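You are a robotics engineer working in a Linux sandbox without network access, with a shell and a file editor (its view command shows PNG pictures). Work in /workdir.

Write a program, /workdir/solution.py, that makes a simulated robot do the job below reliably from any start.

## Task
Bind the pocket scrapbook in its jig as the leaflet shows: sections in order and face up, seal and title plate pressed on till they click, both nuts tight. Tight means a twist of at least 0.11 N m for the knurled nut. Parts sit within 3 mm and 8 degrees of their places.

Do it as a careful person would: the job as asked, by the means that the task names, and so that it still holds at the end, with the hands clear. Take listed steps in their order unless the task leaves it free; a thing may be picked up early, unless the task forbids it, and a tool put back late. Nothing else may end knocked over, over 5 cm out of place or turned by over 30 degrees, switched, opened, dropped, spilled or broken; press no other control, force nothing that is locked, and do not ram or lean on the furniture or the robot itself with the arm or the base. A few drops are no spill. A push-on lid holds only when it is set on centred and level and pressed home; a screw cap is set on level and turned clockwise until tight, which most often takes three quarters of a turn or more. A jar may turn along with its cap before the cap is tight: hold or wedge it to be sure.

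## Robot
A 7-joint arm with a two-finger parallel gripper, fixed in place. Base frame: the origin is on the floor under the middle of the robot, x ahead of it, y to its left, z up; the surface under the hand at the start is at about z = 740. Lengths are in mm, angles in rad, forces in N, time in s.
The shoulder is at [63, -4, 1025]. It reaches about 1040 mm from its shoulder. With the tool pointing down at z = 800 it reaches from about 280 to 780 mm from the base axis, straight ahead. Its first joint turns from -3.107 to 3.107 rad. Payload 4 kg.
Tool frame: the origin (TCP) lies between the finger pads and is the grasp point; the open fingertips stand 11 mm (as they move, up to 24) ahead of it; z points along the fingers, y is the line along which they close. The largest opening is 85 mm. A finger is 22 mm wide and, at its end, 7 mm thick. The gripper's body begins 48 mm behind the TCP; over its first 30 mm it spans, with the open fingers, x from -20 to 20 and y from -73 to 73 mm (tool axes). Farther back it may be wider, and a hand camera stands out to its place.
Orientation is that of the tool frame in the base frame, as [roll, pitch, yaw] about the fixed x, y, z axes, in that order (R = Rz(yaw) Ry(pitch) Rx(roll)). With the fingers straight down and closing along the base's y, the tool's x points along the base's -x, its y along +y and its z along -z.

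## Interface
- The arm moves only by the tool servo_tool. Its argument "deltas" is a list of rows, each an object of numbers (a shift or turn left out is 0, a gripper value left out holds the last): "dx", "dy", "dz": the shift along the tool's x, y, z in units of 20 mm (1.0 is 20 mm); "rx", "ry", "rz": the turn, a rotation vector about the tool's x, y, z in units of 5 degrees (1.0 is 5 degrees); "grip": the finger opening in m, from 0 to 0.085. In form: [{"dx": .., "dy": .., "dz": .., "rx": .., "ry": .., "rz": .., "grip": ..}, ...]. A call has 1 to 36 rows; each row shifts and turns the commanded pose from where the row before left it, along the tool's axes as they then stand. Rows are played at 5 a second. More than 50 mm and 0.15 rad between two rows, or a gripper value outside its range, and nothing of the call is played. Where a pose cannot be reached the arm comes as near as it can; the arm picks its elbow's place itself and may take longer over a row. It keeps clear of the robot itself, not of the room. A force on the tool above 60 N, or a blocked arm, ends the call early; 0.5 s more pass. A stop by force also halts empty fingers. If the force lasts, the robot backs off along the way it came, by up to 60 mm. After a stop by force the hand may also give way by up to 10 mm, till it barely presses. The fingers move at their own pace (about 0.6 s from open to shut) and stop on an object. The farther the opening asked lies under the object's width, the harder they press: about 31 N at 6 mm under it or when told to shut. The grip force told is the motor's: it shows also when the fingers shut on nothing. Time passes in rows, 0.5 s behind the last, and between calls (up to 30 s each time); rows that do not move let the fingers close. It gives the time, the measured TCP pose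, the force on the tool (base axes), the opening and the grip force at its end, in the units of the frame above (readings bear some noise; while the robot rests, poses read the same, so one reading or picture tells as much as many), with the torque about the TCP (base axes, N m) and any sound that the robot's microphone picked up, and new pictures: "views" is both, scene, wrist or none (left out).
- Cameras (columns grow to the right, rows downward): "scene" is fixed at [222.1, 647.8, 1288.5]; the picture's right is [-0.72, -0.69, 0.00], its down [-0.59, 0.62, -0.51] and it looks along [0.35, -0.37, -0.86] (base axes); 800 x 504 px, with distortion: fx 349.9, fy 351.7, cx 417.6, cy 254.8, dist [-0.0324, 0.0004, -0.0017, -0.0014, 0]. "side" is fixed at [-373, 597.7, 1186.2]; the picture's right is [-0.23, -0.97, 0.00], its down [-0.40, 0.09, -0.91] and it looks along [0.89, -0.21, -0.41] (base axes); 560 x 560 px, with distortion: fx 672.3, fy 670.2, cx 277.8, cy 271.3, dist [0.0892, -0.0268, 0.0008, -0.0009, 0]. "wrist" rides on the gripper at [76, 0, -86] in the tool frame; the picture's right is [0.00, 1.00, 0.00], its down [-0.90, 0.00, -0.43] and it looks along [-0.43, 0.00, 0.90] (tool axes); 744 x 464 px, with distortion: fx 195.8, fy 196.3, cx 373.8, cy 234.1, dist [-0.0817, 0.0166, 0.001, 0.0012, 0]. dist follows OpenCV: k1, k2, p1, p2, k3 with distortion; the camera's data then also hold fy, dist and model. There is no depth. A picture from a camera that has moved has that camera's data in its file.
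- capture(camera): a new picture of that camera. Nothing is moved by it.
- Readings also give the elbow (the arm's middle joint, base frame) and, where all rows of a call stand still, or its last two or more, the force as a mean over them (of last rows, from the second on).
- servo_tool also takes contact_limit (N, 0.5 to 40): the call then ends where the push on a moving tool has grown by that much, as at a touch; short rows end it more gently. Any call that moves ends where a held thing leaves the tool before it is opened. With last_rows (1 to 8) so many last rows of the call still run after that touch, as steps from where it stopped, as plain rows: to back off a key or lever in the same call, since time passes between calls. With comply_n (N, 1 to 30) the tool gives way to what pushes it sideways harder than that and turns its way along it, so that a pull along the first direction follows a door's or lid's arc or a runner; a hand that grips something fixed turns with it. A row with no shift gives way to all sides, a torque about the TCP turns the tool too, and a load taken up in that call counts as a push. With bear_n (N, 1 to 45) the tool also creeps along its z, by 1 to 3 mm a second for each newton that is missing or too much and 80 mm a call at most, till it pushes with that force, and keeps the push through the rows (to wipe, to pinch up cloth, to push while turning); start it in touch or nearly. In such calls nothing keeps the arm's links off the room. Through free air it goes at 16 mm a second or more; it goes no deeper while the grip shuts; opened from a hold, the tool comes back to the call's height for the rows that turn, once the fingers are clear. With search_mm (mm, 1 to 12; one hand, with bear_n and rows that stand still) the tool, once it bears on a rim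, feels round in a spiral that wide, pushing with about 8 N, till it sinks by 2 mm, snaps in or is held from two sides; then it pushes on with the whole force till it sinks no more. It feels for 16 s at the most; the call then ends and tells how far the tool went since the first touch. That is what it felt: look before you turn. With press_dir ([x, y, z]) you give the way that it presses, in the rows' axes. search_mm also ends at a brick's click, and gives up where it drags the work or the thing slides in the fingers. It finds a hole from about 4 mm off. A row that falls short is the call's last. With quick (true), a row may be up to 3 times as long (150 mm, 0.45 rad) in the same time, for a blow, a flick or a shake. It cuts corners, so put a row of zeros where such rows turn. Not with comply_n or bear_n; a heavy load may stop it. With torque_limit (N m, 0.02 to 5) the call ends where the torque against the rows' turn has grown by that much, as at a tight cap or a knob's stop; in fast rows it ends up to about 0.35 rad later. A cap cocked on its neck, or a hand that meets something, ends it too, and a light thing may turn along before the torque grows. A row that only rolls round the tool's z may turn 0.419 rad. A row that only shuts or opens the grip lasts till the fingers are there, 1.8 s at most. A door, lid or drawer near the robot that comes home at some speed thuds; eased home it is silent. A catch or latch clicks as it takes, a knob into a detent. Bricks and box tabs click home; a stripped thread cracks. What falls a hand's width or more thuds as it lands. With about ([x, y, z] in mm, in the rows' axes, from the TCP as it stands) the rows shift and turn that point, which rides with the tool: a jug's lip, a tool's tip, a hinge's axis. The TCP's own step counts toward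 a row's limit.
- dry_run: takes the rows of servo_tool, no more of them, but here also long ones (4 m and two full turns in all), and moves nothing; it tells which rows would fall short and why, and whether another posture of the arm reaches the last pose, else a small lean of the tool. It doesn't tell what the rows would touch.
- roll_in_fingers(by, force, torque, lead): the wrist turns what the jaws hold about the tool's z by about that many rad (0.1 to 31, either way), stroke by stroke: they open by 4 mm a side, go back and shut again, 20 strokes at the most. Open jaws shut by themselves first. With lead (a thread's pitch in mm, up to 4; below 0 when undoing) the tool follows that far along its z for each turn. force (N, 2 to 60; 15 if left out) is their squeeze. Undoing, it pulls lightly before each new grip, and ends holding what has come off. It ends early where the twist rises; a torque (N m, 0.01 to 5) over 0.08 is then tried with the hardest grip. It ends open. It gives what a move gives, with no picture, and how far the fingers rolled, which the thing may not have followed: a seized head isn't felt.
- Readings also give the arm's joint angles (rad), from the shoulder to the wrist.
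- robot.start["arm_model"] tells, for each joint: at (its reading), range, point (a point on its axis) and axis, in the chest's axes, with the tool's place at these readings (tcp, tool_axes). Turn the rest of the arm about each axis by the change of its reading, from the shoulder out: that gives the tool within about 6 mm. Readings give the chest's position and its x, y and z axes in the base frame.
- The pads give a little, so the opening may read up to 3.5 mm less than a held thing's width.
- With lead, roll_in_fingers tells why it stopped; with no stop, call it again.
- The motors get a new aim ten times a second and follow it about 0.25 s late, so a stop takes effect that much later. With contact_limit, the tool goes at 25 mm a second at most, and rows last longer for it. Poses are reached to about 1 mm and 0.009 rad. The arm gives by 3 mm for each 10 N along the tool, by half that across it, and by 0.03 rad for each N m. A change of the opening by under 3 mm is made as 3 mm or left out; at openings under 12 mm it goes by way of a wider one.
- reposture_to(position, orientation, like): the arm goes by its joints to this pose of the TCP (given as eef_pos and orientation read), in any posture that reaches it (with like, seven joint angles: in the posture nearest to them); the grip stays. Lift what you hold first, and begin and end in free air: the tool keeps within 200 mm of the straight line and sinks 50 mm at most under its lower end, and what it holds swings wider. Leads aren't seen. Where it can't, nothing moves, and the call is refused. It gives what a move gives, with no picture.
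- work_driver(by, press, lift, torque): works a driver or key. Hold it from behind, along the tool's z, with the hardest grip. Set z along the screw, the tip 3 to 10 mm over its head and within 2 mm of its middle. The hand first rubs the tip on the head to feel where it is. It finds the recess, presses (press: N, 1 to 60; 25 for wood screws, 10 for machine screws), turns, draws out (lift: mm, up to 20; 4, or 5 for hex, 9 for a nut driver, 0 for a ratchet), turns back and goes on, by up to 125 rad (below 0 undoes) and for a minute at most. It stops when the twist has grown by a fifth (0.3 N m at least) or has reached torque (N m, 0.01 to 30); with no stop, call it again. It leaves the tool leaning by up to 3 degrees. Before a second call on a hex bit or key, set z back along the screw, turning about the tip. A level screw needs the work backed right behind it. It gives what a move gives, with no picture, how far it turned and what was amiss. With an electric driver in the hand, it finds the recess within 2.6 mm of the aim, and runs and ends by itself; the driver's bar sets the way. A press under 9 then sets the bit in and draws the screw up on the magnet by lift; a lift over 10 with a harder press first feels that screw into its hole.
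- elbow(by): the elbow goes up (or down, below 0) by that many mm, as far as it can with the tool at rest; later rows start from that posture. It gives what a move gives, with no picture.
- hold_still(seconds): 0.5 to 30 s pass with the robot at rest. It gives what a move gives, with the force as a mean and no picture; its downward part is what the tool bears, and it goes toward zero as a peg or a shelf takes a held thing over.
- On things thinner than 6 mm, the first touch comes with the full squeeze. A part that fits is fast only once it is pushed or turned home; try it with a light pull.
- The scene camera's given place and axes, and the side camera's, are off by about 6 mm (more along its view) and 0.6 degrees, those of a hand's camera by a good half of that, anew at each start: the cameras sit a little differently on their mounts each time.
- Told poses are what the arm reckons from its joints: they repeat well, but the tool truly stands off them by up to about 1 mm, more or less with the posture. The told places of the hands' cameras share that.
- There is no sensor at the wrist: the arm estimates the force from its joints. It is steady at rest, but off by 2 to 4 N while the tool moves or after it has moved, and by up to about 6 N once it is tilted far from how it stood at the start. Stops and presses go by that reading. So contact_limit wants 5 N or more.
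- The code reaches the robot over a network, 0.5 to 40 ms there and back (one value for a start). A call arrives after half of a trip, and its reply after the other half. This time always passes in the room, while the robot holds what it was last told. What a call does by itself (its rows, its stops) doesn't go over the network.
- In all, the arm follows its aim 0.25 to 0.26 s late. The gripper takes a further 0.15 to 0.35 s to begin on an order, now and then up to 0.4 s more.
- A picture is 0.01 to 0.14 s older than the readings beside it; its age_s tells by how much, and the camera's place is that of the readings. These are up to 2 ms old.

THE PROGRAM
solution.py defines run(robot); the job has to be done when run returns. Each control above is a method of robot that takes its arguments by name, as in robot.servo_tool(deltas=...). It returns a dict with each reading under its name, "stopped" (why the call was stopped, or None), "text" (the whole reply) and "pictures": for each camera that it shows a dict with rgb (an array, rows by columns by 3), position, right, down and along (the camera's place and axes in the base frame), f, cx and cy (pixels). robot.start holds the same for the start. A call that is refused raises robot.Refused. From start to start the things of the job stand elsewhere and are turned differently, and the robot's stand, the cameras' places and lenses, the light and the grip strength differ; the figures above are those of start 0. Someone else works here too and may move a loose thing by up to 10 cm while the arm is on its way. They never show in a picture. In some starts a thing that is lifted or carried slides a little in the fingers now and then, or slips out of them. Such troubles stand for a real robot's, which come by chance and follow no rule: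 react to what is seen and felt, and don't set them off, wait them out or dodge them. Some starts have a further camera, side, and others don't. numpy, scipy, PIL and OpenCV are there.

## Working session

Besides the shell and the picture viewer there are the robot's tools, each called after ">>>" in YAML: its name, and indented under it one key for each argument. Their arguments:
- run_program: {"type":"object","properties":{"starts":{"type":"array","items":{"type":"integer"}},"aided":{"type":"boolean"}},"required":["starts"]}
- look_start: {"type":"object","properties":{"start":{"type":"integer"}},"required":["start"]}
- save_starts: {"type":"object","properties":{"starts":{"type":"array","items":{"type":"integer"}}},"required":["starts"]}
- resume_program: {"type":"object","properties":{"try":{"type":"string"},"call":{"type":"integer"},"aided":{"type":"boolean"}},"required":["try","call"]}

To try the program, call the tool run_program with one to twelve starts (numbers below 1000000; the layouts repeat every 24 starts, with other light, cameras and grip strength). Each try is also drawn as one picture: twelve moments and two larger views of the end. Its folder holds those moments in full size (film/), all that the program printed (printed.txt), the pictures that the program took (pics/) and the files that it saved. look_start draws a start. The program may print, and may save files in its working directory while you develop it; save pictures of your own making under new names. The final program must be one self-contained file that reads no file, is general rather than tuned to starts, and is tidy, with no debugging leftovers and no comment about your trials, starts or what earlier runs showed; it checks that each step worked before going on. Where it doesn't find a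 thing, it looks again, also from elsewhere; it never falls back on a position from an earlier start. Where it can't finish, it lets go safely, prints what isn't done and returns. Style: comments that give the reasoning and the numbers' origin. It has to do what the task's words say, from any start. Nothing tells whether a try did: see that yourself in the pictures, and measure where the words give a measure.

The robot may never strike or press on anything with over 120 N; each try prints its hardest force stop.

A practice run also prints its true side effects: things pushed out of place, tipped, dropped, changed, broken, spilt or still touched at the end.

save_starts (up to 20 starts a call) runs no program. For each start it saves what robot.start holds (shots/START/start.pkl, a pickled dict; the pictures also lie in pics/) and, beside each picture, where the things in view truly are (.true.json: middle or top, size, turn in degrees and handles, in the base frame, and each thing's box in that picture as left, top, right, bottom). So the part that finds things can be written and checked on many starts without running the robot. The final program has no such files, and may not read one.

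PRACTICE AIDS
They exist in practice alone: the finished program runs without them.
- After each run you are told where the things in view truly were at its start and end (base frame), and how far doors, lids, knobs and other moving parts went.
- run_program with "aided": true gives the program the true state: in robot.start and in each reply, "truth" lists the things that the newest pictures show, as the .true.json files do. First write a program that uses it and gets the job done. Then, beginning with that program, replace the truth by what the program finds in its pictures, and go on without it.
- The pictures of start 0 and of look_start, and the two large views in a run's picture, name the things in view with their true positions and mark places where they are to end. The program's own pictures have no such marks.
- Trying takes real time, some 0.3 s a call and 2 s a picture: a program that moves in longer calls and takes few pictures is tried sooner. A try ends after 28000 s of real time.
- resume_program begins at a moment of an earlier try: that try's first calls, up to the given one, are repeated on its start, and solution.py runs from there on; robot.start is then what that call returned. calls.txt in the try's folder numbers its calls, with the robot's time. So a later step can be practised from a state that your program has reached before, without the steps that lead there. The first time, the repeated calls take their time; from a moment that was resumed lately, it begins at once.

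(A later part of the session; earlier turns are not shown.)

>>> run_program:
  starts: [145,146,147,151,153,158,162,165]

```text
start 145: the program ran to its end; ended at 1282 s after 661 calls; force stops 0; side effects: none; picture: runs/032_start145/film.png
truly, at the start (base frame, mm): binding jig middle [425.0, 470.0, 751.0], turned 0.0 degrees; back cover middle [299.0, 362.0, 780.0], turned 68.0 degrees; road map section middle [634.0, 502.0, 753.0], turned -1.0 degrees; marbled section middle [121.0, 389.0, 753.0], turned -4.0 degrees; ledger section middle [638.0, 362.0, 753.0], turned 3.0 degrees; bus ticket section middle [309.0, 513.0, 753.0], turned -6.0 degrees; postage section middle [722.0, 504.0, 753.0], turned -1.0 degrees; music section middle [209.0, 381.0, 753.0], turned -4.0 degrees; blue patterned section middle [546.0, 500.0, 753.0], turned 3.0 degrees; moth section middle [134.0, 529.0, 753.0], turned -6.0 degrees; dictionary section middle [726.0, 364.0, 753.0], turned -1.0 degrees; shell section middle [222.0, 521.0, 753.0], turned -4.0 degrees; front cover middle [550.0, 360.0, 753.0], turned 1.0 degrees; brass spine strip middle [422.0, 596.0, 752.0], turned 87.0 degrees; bee seal medallion middle [406.0, 315.0, 754.0], turned -10.0 degrees; title plate middle [469.0, 304.0, 753.0], turned -10.0 degrees
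truly, at the end (base frame, mm): binding jig middle [425.0, 470.0, 751.0], turned 0.0 degrees; back cover middle [425.0, 470.0, 789.0], turned 0.0 degrees; road map section middle [425.0, 470.0, 763.0], turned 0.0 degrees; marbled section middle [425.0, 470.0, 768.0], turned 1.0 degrees; ledger section middle [425.0, 470.0, 772.0], turned 0.0 degrees; bus ticket section middle [426.0, 470.0, 777.0], turned 0.0 degrees; postage section middle [426.0, 469.0, 781.0], turned 0.0 degrees; music section middle [425.0, 470.0, 785.0], turned 0.0 degrees; blue patterned section middle [425.0, 470.0, 790.0], turned 1.0 degrees; moth section middle [425.0, 471.0, 794.0], turned 1.0 degrees; dictionary section middle [425.0, 470.0, 799.0], turned 1.0 degrees; shell section middle [425.0, 470.0, 803.0], turned 1.0 degrees; front cover middle [425.0, 470.0, 808.0], turned 0.0 degrees; brass spine strip middle [406.0, 469.0, 810.0], turned -180.0 degrees; bee seal medallion middle [434.0, 446.0, 812.0], turned 10.0 degrees; title plate middle [433.0, 494.0, 811.0], turned 0.0 degrees
The scrapbook is bound.

start 146: the program crashed; ended at 1618 s after 938 calls; force stops 0; side effects: tj nut0 is still touched; picture: runs/032_start146/film.png
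truly, at the start (base frame, mm): binding jig middle [425.0, 470.0, 751.0], turned 0.0 degrees; back cover middle [272.0, 334.0, 783.0], turned 172.0 degrees; road map section middle [628.0, 544.0, 753.0], turned 14.0 degrees; marbled section middle [71.0, 354.0, 753.0], turned -7.0 degrees; ledger section middle [667.0, 410.0, 753.0], turned 18.0 degrees; bus ticket section middle [265.0, 468.0, 753.0], turned -9.0 degrees; postage section middle [713.0, 569.0, 753.0], turned 14.0 degrees; music section middle [158.0, 342.0, 753.0], turned -7.0 degrees; blue patterned section middle [544.0, 520.0, 753.0], turned 18.0 degrees; moth section middle [90.0, 492.0, 753.0], turned -9.0 degrees; dictionary section middle [752.0, 434.0, 753.0], turned 14.0 degrees; shell section middle [177.0, 480.0, 753.0], turned -7.0 degrees; front cover middle [582.0, 386.0, 753.0], turned 16.0 degrees; brass spine strip middle [392.0, 591.0, 752.0], turned 102.0 degrees; bee seal medallion middle [396.0, 309.0, 754.0], turned -13.0 degrees; title plate middle [459.0, 295.0, 753.0], turned -13.0 degrees
truly, at the end (base frame, mm): binding jig middle [425.0, 470.0, 751.0], turned 0.0 degrees; back cover middle [381.0, 473.0, 789.0], turned -82.0 degrees; road map section middle [381.0, 473.0, 763.0], turned -82.0 degrees; marbled section middle [381.0, 473.0, 768.0], turned -82.0 degrees; ledger section middle [381.0, 473.0, 772.0], turned -82.0 degrees; bus ticket section middle [381.0, 474.0, 777.0], turned -82.0 degrees; postage section middle [381.0, 473.0, 781.0], turned -82.0 degrees; music section middle [381.0, 474.0, 786.0], turned -82.0 degrees; blue patterned section middle [381.0, 474.0, 790.0], turned -82.0 degrees; moth section middle [381.0, 474.0, 794.0], turned -82.0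 degrees; dictionary section middle [380.0, 473.0, 799.0], turned -81.0 degrees; shell section middle [381.0, 473.0, 803.0], turned -81.0 degrees; front cover middle [381.0, 473.0, 808.0], turned -81.0 degrees; brass spine strip middle [378.0, 492.0, 810.0], turned 99.0 degrees; bee seal medallion middle [358.0, 460.0, 812.0], turned -78.0 degrees; title plate middle [406.0, 468.0, 811.0], turned -80.0 degrees
Traceback (most recent call last):
  File "solution.py", line 2336, in run
    try: _run(robot)
         ~~~~^^^^^^^
  File "solution.py", line 2217, in run
    while steps and not (trouble := job.attempt(*steps[0][1:])):
                                    ~~~~~~~~~~~^^^^^^^^^^^^^^^
  File "solution.py", line 2244, in new
    r=old(*a,**k)
  File "solution.py", line 2187, in attempt
    step(*arguments)
    ~~~~^^^^^^^^^^^^
  File "solution.py", line 2150, in screw_on_nut
    self.set_nut()
    ~~~~~~~~~~~~^^
  File "solution.py", line 2118, in set_nut
    seated = self.offer(NUT, free + 3, nudge)
  File "solution.py", line 2244, in new
    r=old(*a,**k)
  File "solution.py", line 1988, in offer
    if self.book_is_there(view):
       ~~~~~~~~~~~~~~~~~~^^^^^^
  File "solution.py", line 1962, in book_is_there
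    self.wary = self.refind_book()
                ~~~~~~~~~~~~~~~~^^
  File "solution.py", line 2244, in new
    r=old(*a,**k)
  File "solution.py", line 1948, in refind_book
    views.append(self.past_load(arm.look()))
                                ~~~~~~~~^^
  File "solution.py", line 2243, in new
    if before: before(*a,**k)
               ~~~~~~^^^^^^^^
  File "solution.py", line 2268, in _cap
    if _n[0]-_n0[0]>CAP[0]: _n0[0]=_n[0]; raise TooLong()
                                          ^^^^^^^^^^^^^^^
<run_path>.TooLong

start 147: the program ran to its end; ended at 1247 s after 755 calls; force stops 33, the hardest at 91 N; side effects: none; picture: runs/032_start147/film.png
truly, at the start (base frame, mm): binding jig middle [385.0, -492.0, 751.0], turned -135.0 degrees; back cover middle [636.0, -208.0, 777.0], turned 87.0 degrees; road map section middle [239.0, -677.0, 753.0], turned -149.0 degrees; marbled section middle [553.0, -252.0, 753.0], turned -130.0 degrees; ledger section middle [162.0, -560.0, 753.0], turned -145.0 degrees; bus ticket section middle [545.0, -477.0, 753.0], turned -132.0 degrees; postage section middle [166.0, -725.0, 753.0], turned -149.0 degrees; music section middle [496.0, -319.0, 753.0], turned -130.0 degrees; blue patterned section middle [313.0, -628.0, 753.0], turned -145.0 degrees; moth section middle [660.0, -343.0, 753.0], turned -132.0 degrees; dictionary section middle [89.0, -608.0, 753.0], turned -149.0 degrees; shell section middle [602.0, -410.0, 753.0], turned -130.0 degrees; front cover middle [235.0, -511.0, 753.0], turned -147.0 degrees; brass spine strip middle [470.0, -574.0, 752.0], turned -35.0 degrees; bee seal medallion middle [321.0, -340.0, 754.0], turned -155.0 degrees; title plate middle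 [263.0, -367.0, 753.0], turned -155.0 degrees
truly, at the end (base frame, mm): binding jig middle [386.0, -492.0, 751.0], turned -135.0 degrees; back cover middle [245.0, -536.0, 768.0], turned 52.0 degrees; road map section middle [229.0, -557.0, 767.0], turned 55.0 degrees; marbled section middle [232.0, -554.0, 767.0], turned 52.0 degrees; ledger section middle [235.0, -550.0, 767.0], turned 54.0 degrees; bus ticket section middle [237.0, -546.0, 767.0], turned 56.0 degrees; postage section middle [240.0, -543.0, 767.0], turned 30.0 degrees; music section middle [243.0, -539.0, 767.0], turned 32.0 degrees; blue patterned section middle [246.0, -536.0, 767.0], turned 50.0 degrees; moth section middle [248.0, -533.0, 767.0], turned 54.0 degrees; dictionary section middle [251.0, -529.0, 767.0], turned 59.0 degrees; shell section middle [253.0, -525.0, 768.0], turned 78.0 degrees; front cover middle [256.0, -521.0, 768.0], turned 52.0 degrees; brass spine strip middle [258.0, -520.0, 748.0], turned -128.0 degrees; bee seal medallion middle [240.0, -503.0, 777.0], turned 46.0 degrees; title plate middle [277.0, -534.0, 777.0], turned 37.0 degrees
Stopped, as the book is not in sight. Not done: second nut.

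start 151: the program ran to its end; ended at 1168 s after 605 calls; force stops 0; side effects: none; picture: runs/032_start151/film.png
truly, at the start (base frame, mm): binding jig middle [361.0, 525.0, 751.0], turned 6.0 degrees; back cover middle [-43.0, 523.0, 774.0], turned 102.0 degrees; road map section middle [604.0, 518.0, 753.0], turned 1.0 degrees; marbled section middle [37.0, 395.0, 753.0], turned -3.0 degrees; ledger section middle [612.0, 379.0, 753.0], turned 5.0 degrees; bus ticket section middle [223.0, 522.0, 753.0], turned -5.0 degrees; postage section middle [691.0, 523.0, 753.0], turned 1.0 degrees; music section middle [125.0, 389.0, 753.0], turned -3.0 degrees; blue patterned section middle [516.0, 513.0, 753.0], turned 5.0 degrees; moth section middle [47.0, 535.0, 753.0], turned -5.0 degrees; dictionary section middle [699.0, 384.0, 753.0], turned 1.0 degrees; shell section middle [135.0, 528.0, 753.0], turned -3.0 degrees; front cover middle [524.0, 374.0, 753.0], turned 3.0 degrees; brass spine strip middle [377.0, 655.0, 752.0], turned 94.0 degrees; bee seal medallion middle [358.0, 350.0, 754.0], turned 9.0 degrees; title plate middle [421.0, 361.0, 753.0], turned 9.0 degrees
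truly, at the end (base frame, mm): binding jig middle [361.0, 525.0, 751.0], turned 7.0 degrees; back cover middle [361.0, 527.0, 792.0], turned 6.0 degrees; road map section middle [360.0, 528.0, 766.0], turned 6.0 degrees; marbled section middle [360.0, 528.0, 770.0], turned 6.0 degrees; ledger section middle [360.0, 528.0, 775.0], turned 6.0 degrees; bus ticket section middle [361.0, 528.0, 779.0], turned 6.0 degrees; postage section middle [360.0, 527.0, 783.0], turned 6.0 degrees; music section middle [360.0, 527.0, 788.0], turned 6.0 degrees; blue patterned section middle [360.0, 527.0, 792.0], turned 6.0 degrees; moth section middle [361.0, 527.0, 797.0], turned 6.0 degrees; dictionary section middle [360.0, 527.0, 801.0], turned 7.0 degrees; shell section middle [360.0, 526.0, 806.0], turned 6.0 degrees; front cover middle [360.0, 527.0, 810.0], turned 6.0 degrees; brass spine strip middle [341.0, 524.0, 812.0], turned -174.0 degrees; bee seal medallion middle [372.0, 504.0, 813.0], turned 3.0 degrees; title plate middle [367.0, 551.0, 815.0], turned 6.0 degrees
The scrapbook is bound.

start 153: the program ran to its end; ended at 1644 s after 853 calls; force stops 1, the hardest at 60 N; side effects: none; picture: runs/032_start153/film.png
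truly, at the start (base frame, mm): binding jig middle [225.0, 570.0, 751.0], turned 0.0 degrees; back cover middle [65.0, 493.0, 783.0], turned -178.0 degrees; road map section middle [495.0, 581.0, 753.0], turned -11.0 degrees; marbled section middle [-89.0, 482.0, 753.0], turned -1.0 degrees; ledger section middle [472.0, 443.0, 753.0], turned -7.0 degrees; bus ticket section middle [92.0, 615.0, 753.0], turned -3.0 degrees; postage section middle [582.0, 567.0, 753.0], turned -11.0 degrees; music section middle [-1.0, 478.0, 753.0], turned -1.0 degrees; blue patterned section middle [408.0, 596.0, 753.0], turned -7.0 degrees; moth section middle [-84.0, 621.0, 753.0], turned -3.0 degrees; dictionary section middle [559.0, 429.0, 753.0], turned -11.0 degrees; shell section middle [4.0, 618.0, 753.0], turned -1.0 degrees; front cover middle [385.0, 457.0, 753.0], turned -9.0 degrees; brass spine strip middle [220.0, 727.0, 752.0], turned 81.0 degrees; bee seal medallion middle [225.0, 448.0, 754.0], turned -16.0 degrees; title plate middle [286.0, 430.0, 753.0], turned -16.0 degrees
truly, at the end (base frame, mm): binding jig middle [222.0, 569.0, 751.0], turned -1.0 degrees; back cover middle [225.0, 569.0, 792.0], turned -6.0 degrees; road map section middle [226.0, 570.0, 766.0], turned -5.0 degrees; marbled section middle [226.0, 570.0, 771.0], turned -5.0 degrees; ledger section middle [225.0, 570.0, 775.0], turned -6.0 degrees; bus ticket section middle [225.0, 570.0, 779.0], turned -5.0 degrees; postage section middle [225.0, 570.0, 784.0], turned -5.0 degrees; music section middle [225.0, 570.0, 788.0], turned -6.0 degrees; blue patterned section middle [225.0, 570.0, 793.0], turned -6.0 degrees; moth section middle [225.0, 570.0, 797.0], turned -6.0 degrees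; dictionary section middle [225.0, 569.0, 802.0], turned -5.0 degrees; shell section middle [225.0, 568.0, 806.0], turned -5.0 degrees; front cover middle [224.0, 569.0, 811.0], turned -5.0 degrees; brass spine strip middle [206.0, 570.0, 813.0], turned 174.0 degrees; bee seal medallion middle [231.0, 544.0, 814.0], turned -4.0 degrees; title plate middle [235.0, 592.0, 815.0], turned -5.0 degrees
Stopped, as the nut isn't tight. Not done: second nut.

start 158: the program crashed; ended at 1358 s after 821 calls; force stops 0; side effects: none; picture: runs/032_start158/film.png
truly, at the start (base frame, mm): binding jig middle [385.0, -492.0, 751.0], turned -135.0 degrees; back cover middle [581.0, -152.0, 774.0], turned -167.0 degrees; road map section middle [252.0, -658.0, 753.0], turned -140.0 degrees; marbled section middle [498.0, -184.0, 753.0], turned -134.0 degrees; ledger section middle [157.0, -555.0, 753.0], turned -136.0 degrees; bus ticket section middle [474.0, -407.0, 753.0], turned -136.0 degrees; postage section middle [187.0, -718.0, 753.0], turned -140.0 degrees; music section middle [436.0, -247.0, 753.0], turned -134.0 degrees; blue patterned section middle [317.0, -599.0, 753.0], turned -136.0 degrees; moth section middle [598.0, -282.0, 753.0], turned -136.0 degrees; dictionary section middle [92.0, -614.0, 753.0], turned -140.0 degrees; shell section middle [536.0, -345.0, 753.0], turned -134.0 degrees; front cover middle [222.0, -495.0, 753.0], turned -138.0 degrees; brass spine strip middle [493.0, -551.0, 752.0], turned -31.0 degrees; bee seal medallion middle [281.0, -360.0, 754.0], turned -144.0 degrees; title plate middle [229.0, -397.0, 753.0], turned -144.0 degrees
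truly, at the end (base frame, mm): binding jig middle [385.0, -492.0, 751.0], turned -135.0 degrees; back cover middle [379.0, -486.0, 792.0], turned -134.0 degrees; road map section middle [378.0, -484.0, 766.0], turned -135.0 degrees; marbled section middle [379.0, -484.0, 770.0], turned -134.0 degrees; ledger section middle [379.0, -485.0, 775.0], turned -134.0 degrees; bus ticket section middle [378.0, -485.0, 779.0], turned -134.0 degrees; postage section middle [379.0, -485.0, 784.0], turned -135.0 degrees; music section middle [379.0, -485.0, 788.0], turned -135.0 degrees; blue patterned section middle [379.0, -485.0, 793.0], turned -134.0 degrees; moth section middle [379.0, -486.0, 797.0], turned -134.0 degrees; dictionary section middle [380.0, -486.0, 802.0], turned -134.0 degrees; shell section middle [379.0, -486.0, 806.0], turned -134.0 degrees; front cover middle [380.0, -487.0, 810.0], turned -134.0 degrees; brass spine strip middle [393.0, -473.0, 813.0], turned 45.0 degrees; bee seal medallion middle [357.0, -477.0, 816.0], turned -136.0 degrees; title plate middle [391.0, -510.0, 812.0], turned -134.0 degrees
Traceback (most recent call last):
  File "solution.py", line 2336, in run
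    try: _run(robot)
         ~~~~^^^^^^^
  File "solution.py", line 2217, in run
    while steps and not (trouble := job.attempt(*steps[0][1:])):
                                    ~~~~~~~~~~~^^^^^^^^^^^^^^^
  File "solution.py", line 2244, in new
    r=old(*a,**k)
  File "solution.py", line 2187, in attempt
    step(*arguments)
    ~~~~^^^^^^^^^^^^
  File "solution.py", line 2150, in screw_on_nut
    self.set_nut()
    ~~~~~~~~~~~~^^
  File "solution.py", line 2118, in set_nut
    seated = self.offer(NUT, free + 3, nudge)
  File "solution.py", line 2244, in new
    r=old(*a,**k)
  File "solution.py", line 1975, in offer
    self.measure_book(part)
    ~~~~~~~~~~~~~~~~~^^^^^^
  File "solution.py", line 1926, in measure_book
    self.view_book(part)
    ~~~~~~~~~~~~~~^^^^^^
  File "solution.py", line 1919, in view_book
    self.book_views = [first, arm.look()]
                              ~~~~~~~~^^
  File "solution.py", line 2243, in new
    if before: before(*a,**k)
               ~~~~~~^^^^^^^^
  File "solution.py", line 2268, in _cap
    if _n[0]-_n0[0]>CAP[0]: _n0[0]=_n[0]; raise TooLong()
                                          ^^^^^^^^^^^^^^^
<run_path>.TooLong

start 162: the program crashed; ended at 912 s after 733 calls; force stops 0; side effects: none; picture: runs/032_start162/film.png
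truly, at the start (base frame, mm): binding jig middle [491.0, 456.0, 751.0], turned -45.0 degrees; back cover middle [304.0, 541.0, 782.0], turned -51.0 degrees; road map section middle [669.0, 346.0, 753.0], turned -39.0 degrees; marbled section middle [227.0, 670.0, 753.0], turned -49.0 degrees; ledger section middle [584.0, 235.0, 753.0], turned -35.0 degrees; bus ticket section middle [448.0, 624.0, 753.0], turned -51.0 degrees; postage section middle [739.0, 292.0, 753.0], turned -39.0 degrees; music section middle [284.0, 602.0, 753.0], turned -49.0 degrees; blue patterned section middle [599.0, 399.0, 753.0], turned -35.0 degrees; moth section middle [335.0, 759.0, 753.0], turned -51.0 degrees; dictionary section middle [654.0, 181.0, 753.0], turned -39.0 degrees; shell section middle [391.0, 692.0, 753.0], turned -49.0 degrees; front cover middle [514.0, 288.0, 753.0], turned -37.0 degrees; brass spine strip middle [583.0, 551.0, 752.0], turned 30.0 degrees; bee seal medallion middle [357.0, 416.0, 754.0], turned -41.0 degrees; title plate middle [405.0, 374.0, 753.0], turned -41.0 degrees
truly, at the end (base frame, mm): binding jig middle [491.0, 456.0, 751.0], turned -45.0 degrees; back cover middle [491.0, 456.0, 789.0], turned -45.0 degrees; road map section middle [491.0, 456.0, 763.0], turned -45.0 degrees; marbled section middle [491.0, 456.0, 767.0], turned -44.0 degrees; ledger section middle [492.0, 457.0, 772.0], turned -45.0 degrees; bus ticket section middle [492.0, 456.0, 776.0], turned -45.0 degrees; postage section middle [491.0, 456.0, 781.0], turned -44.0 degrees; music section middle [492.0, 456.0, 785.0], turned -45.0 degrees; blue patterned section middle [491.0, 456.0, 789.0], turned -44.0 degrees; moth section middle [491.0, 457.0, 794.0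], turned -44.0 degrees; dictionary section middle [492.0, 457.0, 798.0], turned -44.0 degrees; shell section middle [491.0, 456.0, 803.0], turned -46.0 degrees; front cover middle [491.0, 456.0, 807.0], turned -46.0 degrees; brass spine strip middle [478.0, 470.0, 809.0], turned -44.0 degrees; bee seal medallion middle [480.0, 432.0, 811.0], turned -50.0 degrees; title plate middle [514.0, 466.0, 810.0], turned -47.0 degrees
Traceback (most recent call last):
  File "solution.py", line 2336, in run
    try: _run(robot)
         ~~~~^^^^^^^
  File "solution.py", line 2217, in run
    while steps and not (trouble := job.attempt(*steps[0][1:])):
                                    ~~~~~~~~~~~^^^^^^^^^^^^^^^
  File "solution.py", line 2244, in new
    r=old(*a,**k)
  File "solution.py", line 2187, in attempt
    step(*arguments)
    ~~~~^^^^^^^^^^^^
  File "solution.py", line 2150, in screw_on_nut
    self.set_nut()
    ~~~~~~~~~~~~^^
  File "solution.py", line 2118, in set_nut
    seated = self.offer(NUT, free + 3, nudge)
  File "solution.py", line 2244, in new
    r=old(*a,**k)
  File "solution.py", line 1976, in offer
    self.fetch(part)
    ~~~~~~~~~~^^^^^^
  File "solution.py", line 1836, in fetch
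    self.take(part)
    ~~~~~~~~~^^^^^^
  File "solution.py", line 1735, in take
    track, grasp = self.close_in(wanted)
                   ~~~~~~~~~~~~~^^^^^^^^
  File "solution.py", line 2244, in new
    r=old(*a,**k)
  File "solution.py", line 1680, in close_in
    views = [arm.look() if grasp else self.look_closely(planned.p)]
             ~~~~~~~~^^
  File "solution.py", line 2243, in new
    if before: before(*a,**k)
               ~~~~~~^^^^^^^^
  File "solution.py", line 2268, in _cap
    if _n[0]-_n0[0]>CAP[0]: _n0[0]=_n[0]; raise TooLong()
                                          ^^^^^^^^^^^^^^^
<run_path>.TooLong

start 165: the program ran to its end; ended at 1492 s after 838 calls; force stops 0; side effects: none; picture: runs/032_start165/film.png
truly, at the start (base frame, mm): binding jig middle [425.0, 470.0, 751.0], turned 0.0 degrees; back cover middle [312.0, 372.0, 783.0], turned 4.0 degrees; road map section middle [655.0, 475.0, 753.0], turned 0.0 degrees; marbled section middle [139.0, 339.0, 753.0], turned 9.0 degrees; ledger section middle [659.0, 335.0, 753.0], turned 4.0 degrees; bus ticket section middle [294.0, 501.0, 753.0], turned 7.0 degrees; postage section middle [743.0, 477.0, 753.0], turned 0.0 degrees; music section middle [226.0, 351.0, 753.0], turned 9.0 degrees; blue patterned section middle [567.0, 473.0, 753.0], turned 4.0 degrees; moth section middle [120.0, 477.0, 753.0], turned 7.0 degrees; dictionary section middle [747.0, 337.0, 753.0], turned 0.0 degrees; shell section middle [207.0, 489.0, 753.0], turned 9.0 degrees; front cover middle [571.0, 333.0, 753.0], turned 2.0 degrees; brass spine strip middle [444.0, 622.0, 752.0], turned 61.0 degrees; bee seal medallion middle [412.0, 351.0, 754.0], turned 1.0 degrees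; title plate middle [476.0, 353.0, 753.0], turned 1.0 degrees
truly, at the end (base frame, mm): binding jig middle [425.0, 470.0, 751.0], turned 0.0 degrees; back cover middle [425.0, 470.0, 789.0], turned -1.0 degrees; road map section middle [425.0, 471.0, 763.0], turned 0.0 degrees; marbled section middle [425.0, 470.0, 768.0], turned 0.0 degrees; ledger section middle [425.0, 470.0, 772.0], turned 0.0 degrees; bus ticket section middle [425.0, 470.0, 777.0], turned -1.0 degrees; postage section middle [425.0, 471.0, 781.0], turned -1.0 degrees; music section middle [425.0, 470.0, 785.0], turned 0.0 degrees; blue patterned section middle [425.0, 471.0, 790.0], turned -1.0 degrees; moth section middle [425.0, 471.0, 794.0], turned 0.0 degrees; dictionary section middle [425.0, 470.0, 799.0], turned 0.0 degrees; shell section middle [425.0, 471.0, 803.0], turned 0.0 degrees; front cover middle [425.0, 470.0, 808.0], turned 0.0 degrees; brass spine strip middle [405.0, 470.0, 810.0], turned 180.0 degrees; bee seal medallion middle [434.0, 446.0, 812.0], turned 2.0 degrees; title plate middle [434.0, 494.0, 811.0], turned 0.0 degrees
The scrapbook is bound.
```

```bash
cd /workdir/runs; for s in 145 146 147 151 153 158 162 165; do echo "#### $s"; grep -n "SETBACK\|REFIND\|DRAG\|STAND\|WEAK" 032_start$s/log.txt | cut -c1-110 | awk -F'] ' '{print $1"] "$2}' | head -7;  grep -c SETBACK 032_start$s/log.txt; done
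```

```text
#### 145
0
#### 146
100:[323 c225 v76]  DRAG postage section (296.0,100.2,755.5 y12.6 t0.0)
106:[357 c240 v79]  DRAG postage section (261.1,91.0,755.5 y12.5 t0.1)
172:[528 c366 v110] SETBACK stopped in row 9: the held thing left the tool; the commanded pose is now the meas
193:[586 c407 v124]  DRAG dictionary section (330.6,-35.4,755.8 y12.9 t0.1)
319:[883 c638 v186]   bookfit WEAK 1 [ 1.19 -2.47
320:[884 c639 v186]  REFIND BOOK
334:[946 c664 v191]   bookfit WEAK 1 [ 0.65 -1.52
3
#### 147
284:[889 c535 v162] SETBACK the nut isn't tight
315:[997 c588 v174]   bookfit WEAK 1 [-0.03 -0.46
316:[998 c589 v174]  REFIND BOOK
320:[1019 c604 v180] SETBACK the book is not in sight
323:[1028 c606 v180] SETBACK stopped in row 7: the force on the tool passed its limit at 68 N (the readings ar
326:[1030 c608 v180] SETBACK stopped in row 3: the force on the tool passed its limit at 84 N (the readings ar
329:[1032 c610 v180] SETBACK stopped in row 3: the force on the tool passed its limit at 91 N (the readings ar
38
#### 151
0
#### 153
255:[659 c506 v161]  DRAG brass strip (-141.6,46.3,753.8 y175.4 t2.6)
319:[1018 c620 v187]   bookfit WEAK 1 [-1.18 -0.25
320:[1019 c621 v187]  REFIND BOOK
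345:[1274 c670 v194] SETBACK the nut isn't tight
356:[1316 c687 v194] SETBACK the nut isn't tight
367:[1347 c702 v194] SETBACK the nut isn't tight
378:[1380 c719 v194] SETBACK the nut isn't tight
12
#### 158
14:[75 c41 v15]   bookfit WEAK 1 [0. 0.
18:[91 c55 v18] SETBACK the back cover doesn't lie between the brackets
165:[435 c333 v120]   bookfit WEAK 1 [-0.64  0.23
166:[436 c334 v120]  REFIND BOOK
307:[981 c608 v193]   bookfit WEAK 1 [ 1.49 -1.28
308:[982 c609 v193]  REFIND BOOK
342:[1118 c671 v208]  STAND UP
7
#### 162
314:[759 c602 v197] SETBACK found no way to take the nut
329:[798 c638 v211] SETBACK found no way to take the nut
345:[845 c679 v226] SETBACK found no way to take the nut
3
#### 165
236:[610 c489 v153] SETBACK the seal sits askew in the fingers
267:[706 c554 v172]  DRAG seal (-111.7,-97.1,758.0 y8.7 t0.0)
288:[766 c592 v181]  DRAG seal (-95.9,-93.6,758.0 y13.5 t0.0)
310:[829 c636 v190] SETBACK the fingers don't get round the seal
2
```

```bash
cd /workdir/runs; awk '/== screw_on_nut/{f=1} f' 032_start151/log.txt | cut -c1-200 | head -70
```

```text
[606 c481 v157] == screw_on_nut cpu 58
[606 c481 v157]   bookfit 2 [-0.44 -0.44] -0.7 sup 0.71 shown 0.83
[608 c483 v158]   note nut [('(-248.6,220.6,750.5 y-5.9 t0.0)', 0.78)]
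[615 c485 v159]   note nut [('(-248.9,220.3,750.5 y-5.9 t0.0)', 0.83)]
[616 c487 v160]   locate q 0.83 (-248.9,220.3,750.5 y-5.9 t0.0) from (-248.9,220.3,750.5 y-5.9 t0.0)
[618 c488 v160]  grasp nut (-248.9,220.3,750.5 y-5.9 t0.0) side 300 lean [ 0. -3.] roll -148 cover 9.4 open 30 at [-0.  0.] doubt 3.3
[621 c490 v160]   feel reach_down True above goal 4.9 side [ 0.15 -0.26] F [0.5, -2.6, 0.7]
[622 c491 v160]   reach_down True (-248.9,220.3,749.9 y-5.9 t0.0) over goal -0.3
[623 c492 v160]   grip 6 14.8 [0.1, -2.3, -1.1]
[623 c493 v161]   hold [-0.07  0.12  0.31] [-0.13  0.03  0.  ] seen [-0.45  0.05  0.31] sup 0.9 0.9 op 14.8
[630 c496 v161]   feel put_down True above goal 4.3 side [0.22 0.44] F [1.3, -0.3, 0.5]
[632 c498 v161]  SET ASIDE at (-311.3,42.9,753.5 y33.8 t0.0)
[637 c501 v162]   note nut [('(-310.3,43.6,753.5 y33.8 t0.0)', 0.83)]
[639 c503 v163]   locate q 0.69 (-310.3,43.6,753.5 y33.8 t0.0) from (-310.3,43.6,753.5 y33.8 t0.0)
[640 c504 v163]  grasp nut (-310.3,43.6,753.5 y33.8 t0.0) side 45 lean [0. 0.] roll -7 cover 9.0 open 30 at [0. 0.] doubt 3.3
[644 c506 v163]   feel reach_down True above goal 5.6 side [-0.14  0.32] F [-0.7, -0.3, -1.4]
[644 c507 v163]   reach_down True (-310.3,43.6,754.2 y33.8 t0.0) over goal 0.0
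[646 c508 v163]   grip 6 15.6 [-0.3, 1.4, -2.1]
[646 c509 v164]   hold [-0.19 -0.19  0.08] [-0.06 -0.23 -0.03] seen [-1.09 -0.88  0.23] sup 0.89 0.88 op 15.6
[649 c512 v165]   bookfit 1 [ 1.23 -0.62] 0.5 sup 0.59 shown 0.16
[655 c514 v166]   hold [-0.19 -0.19  0.08] [-0.06 -0.23 -0.03] seen [-1.09 -0.88  0.23] sup 0.89 0.91 op 15.6
[655 c514 v166]   bookfit 1 [-0.09 -0.34] 0.0 sup 0.7 shown 0.38
[656 c515 v166]   offer (0, 0, 0) (-18.7,35.6,848.8 y59.8 t0.1) goal (-18.8,35.5,836.7 y60.0 t0.2)
[658 c516 v166]   feel set_nut True above goal 4.9 side [-0.03  0.03] F [0.1, 1.3, 1.2]
[676 c517 v166]   bear 8 (-17.4,35.5,840.1 y55.9 t1.2) [-8.5, 0.9, 5.4] False ['time_s: 675.6', 'eef_pos: [339.9, 558.6, 840.1]', 'orientation: [-3.12, 0.0, 1.08]']
[728 c524 v166]   roll (-19.3,34.3,840.7 y22.9 t0.5) [0.0, 0.09, -0.11] ['fingers rolled: 10.001', 'strokes: 5']
[777 c528 v166]   roll (-19.4,34.2,841.1 y-10.5 t0.2) [-0.26, 0.22, -0.04] ['fingers rolled: 10.001', 'strokes: 5']
[823 c530 v166]   roll (-19.8,34.4,839.7 y-43.2 t0.6) [0.05, 0.1, -0.18] ['fingers rolled: 10.001', 'strokes: 5']
[877 c533 v166] STOP the twist at the wrist rose to the torque asked for (-19.8,33.2,841.1 y59.8 t0.7) [0.6, -1.4, -1.0] 22.9
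[877 c533 v166]   roll (-19.8,33.2,841.1 y59.8 t0.7) [0.09, 0.24, -0.16] ['fingers rolled: 8.622', 'strokes: 5', 'stopped: the twist at the wrist rose to the torque asked for']
[882 c536 v166]   feel touch True above goal 4.8 side [-0.16  0.18] F [0.4, 0.9, -0.5]
[882 c536 v166]  TOUCH 0.8
[883 c537 v166] == screw_on_nut cpu 60
[886 c541 v168]   bookfit 2 [-0.55 -0.39] 0.7 sup 0.76 shown 0.86
[888 c543 v169]   note nut []
[891 c545 v170]   note nut []
[895 c547 v171]   note nut [('(398.1,-82.4,750.5 y-5.9 t0.0)', 0.89)]
[895 c547 v171]   elbow -0.4
[905 c556 v172]   note nut [('(396.2,-81.4,750.5 y-5.9 t0.0)', 0.89)]
[906 c558 v173]   locate q 0.91 (396.2,-81.3,750.5 y-5.9 t0.0) from (396.2,-81.4,750.5 y-5.9 t0.0)
[907 c559 v173]  grasp nut (396.2,-81.3,750.5 y-5.9 t0.0) side 15 lean [-0. 40.] roll -20 cover 8.2 open 30 at [7. 2.] doubt 2.2
[911 c561 v173]   feel reach_down True above goal 5.6 side [-0.68  0.19] F [-0.1, -0.3, 2.6]
[912 c562 v173]   reach_down True (396.2,-81.3,750.2 y-5.9 t0.0) over goal -0.2
[914 c563 v173]   grip 6 14.8 [1.2, -0.4, -1.2]
[914 c564 v174]   hold [-1.32 -0.35  0.1 ] [ 0.2  -0.13 -0.05] seen [-1.47 -0.25  0.09] sup 0.92 0.93 op 14.8
[921 c568 v174]   feel put_down True above goal 4.4 side [0.82 0.36] F [1.6, -0.4, 1.5]
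[923 c570 v174]  SET ASIDE at (233.9,-171.0,753.5 y-0.9 t0.0)
[927 c573 v175]   note nut [('(236.1,-170.7,753.5 y-5.9 t0.0)', 0.89)]
[929 c575 v176]   locate q 0.76 (236.1,-170.7,753.5 y-5.9 t0.0) from (236.1,-170.7,753.5 y-5.9 t0.0)
[930 c576 v176]  grasp nut (236.1,-170.7,753.5 y-5.9 t0.0) side 30 lean [0. 0.] roll -4 cover 9.0 open 30 at [0. 0.] doubt 2.2
[934 c578 v176]   feel reach_down True above goal 5.7 side [0.22 0.3 ] F [-0.4, -0.9, -1.8]
[935 c579 v176]   reach_down True (236.1,-170.7,754.3 y-5.9 t0.0) over goal -0.1
[936 c580 v176]   grip 6 15.6 [-0.6, -1.0, -2.9]
[936 c581 v177]   hold [-0.53 -0.31  0.18] [-0.03 -0.02 -0.25] seen [-1.54 -0.46  0.3 ] sup 0.87 0.84 op 15.6
[939 c584 v178]   bookfit 1 [-1.97  0.66] 0.4 sup 0.67 shown 0.47
[945 c586 v179]   hold [-0.53 -0.31  0.18] [-0.03 -0.02 -0.25] seen [-1.54 -0.46  0.3 ] sup 0.86 0.88 op 15.6
[945 c586 v179]   bookfit 1 [0.17 0.28] 0.3 sup 0.68 shown 0.76
[946 c587 v179]   offer (0, 0, 0) (-18.5,-34.9,849.4 y61.0 t0.1) goal (-18.8,-34.8,836.6 y60.9 t0.0)
[948 c588 v179]   feel set_nut True above goal 4.8 side [ 0.21 -0.24] F [0.4, 0.1, 0.3]
[965 c589 v179]   bear 8 (-20.5,-34.1,840.2 y56.7 t0.5) [0.3, 1.0, 5.5] False ['time_s: 965.2', 'eef_pos: [344.0, 489.1, 840.2]', 'orientation: [-3.136, -0.007, 1.094]']
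[1014 c593 v179]   roll (-20.0,-34.6,843.2 y23.7 t0.5) [0.27, -0.06, 0.08] ['fingers rolled: 10.001', 'strokes: 5']
[1062 c595 v179]   roll (-20.7,-34.4,841.7 y-9.8 t0.3) [-0.33, 0.24, 0.02] ['fingers rolled: 10.001', 'strokes: 5']
[1108 c597 v179]   roll (-20.2,-34.4,842.2 y-42.4 t0.6) [-0.34, -0.02, -0.06] ['fingers rolled: 10.001', 'strokes: 5']
[1161 c600 v179] STOP the twist at the wrist rose to the torque asked for (-19.4,-35.1,842.4 y11.9 t0.4) [0.6, 0.4, -1.5] 23.9
[1161 c600 v179]   roll (-19.4,-35.1,842.4 y11.9 t0.4) [-0.29, -0.07, 0.05] ['fingers rolled: 8.063', 'strokes: 6', 'stopped: the twist at the wrist rose to the torque asked for']
[1166 c603 v179]   feel touch True above goal 5.7 side [-0.34 -0.58] F [-1.4, 0.3, -0.3]
[1166 c603 v179]  TOUCH 1.7
[1168 c605 v179] END cpu 64
```

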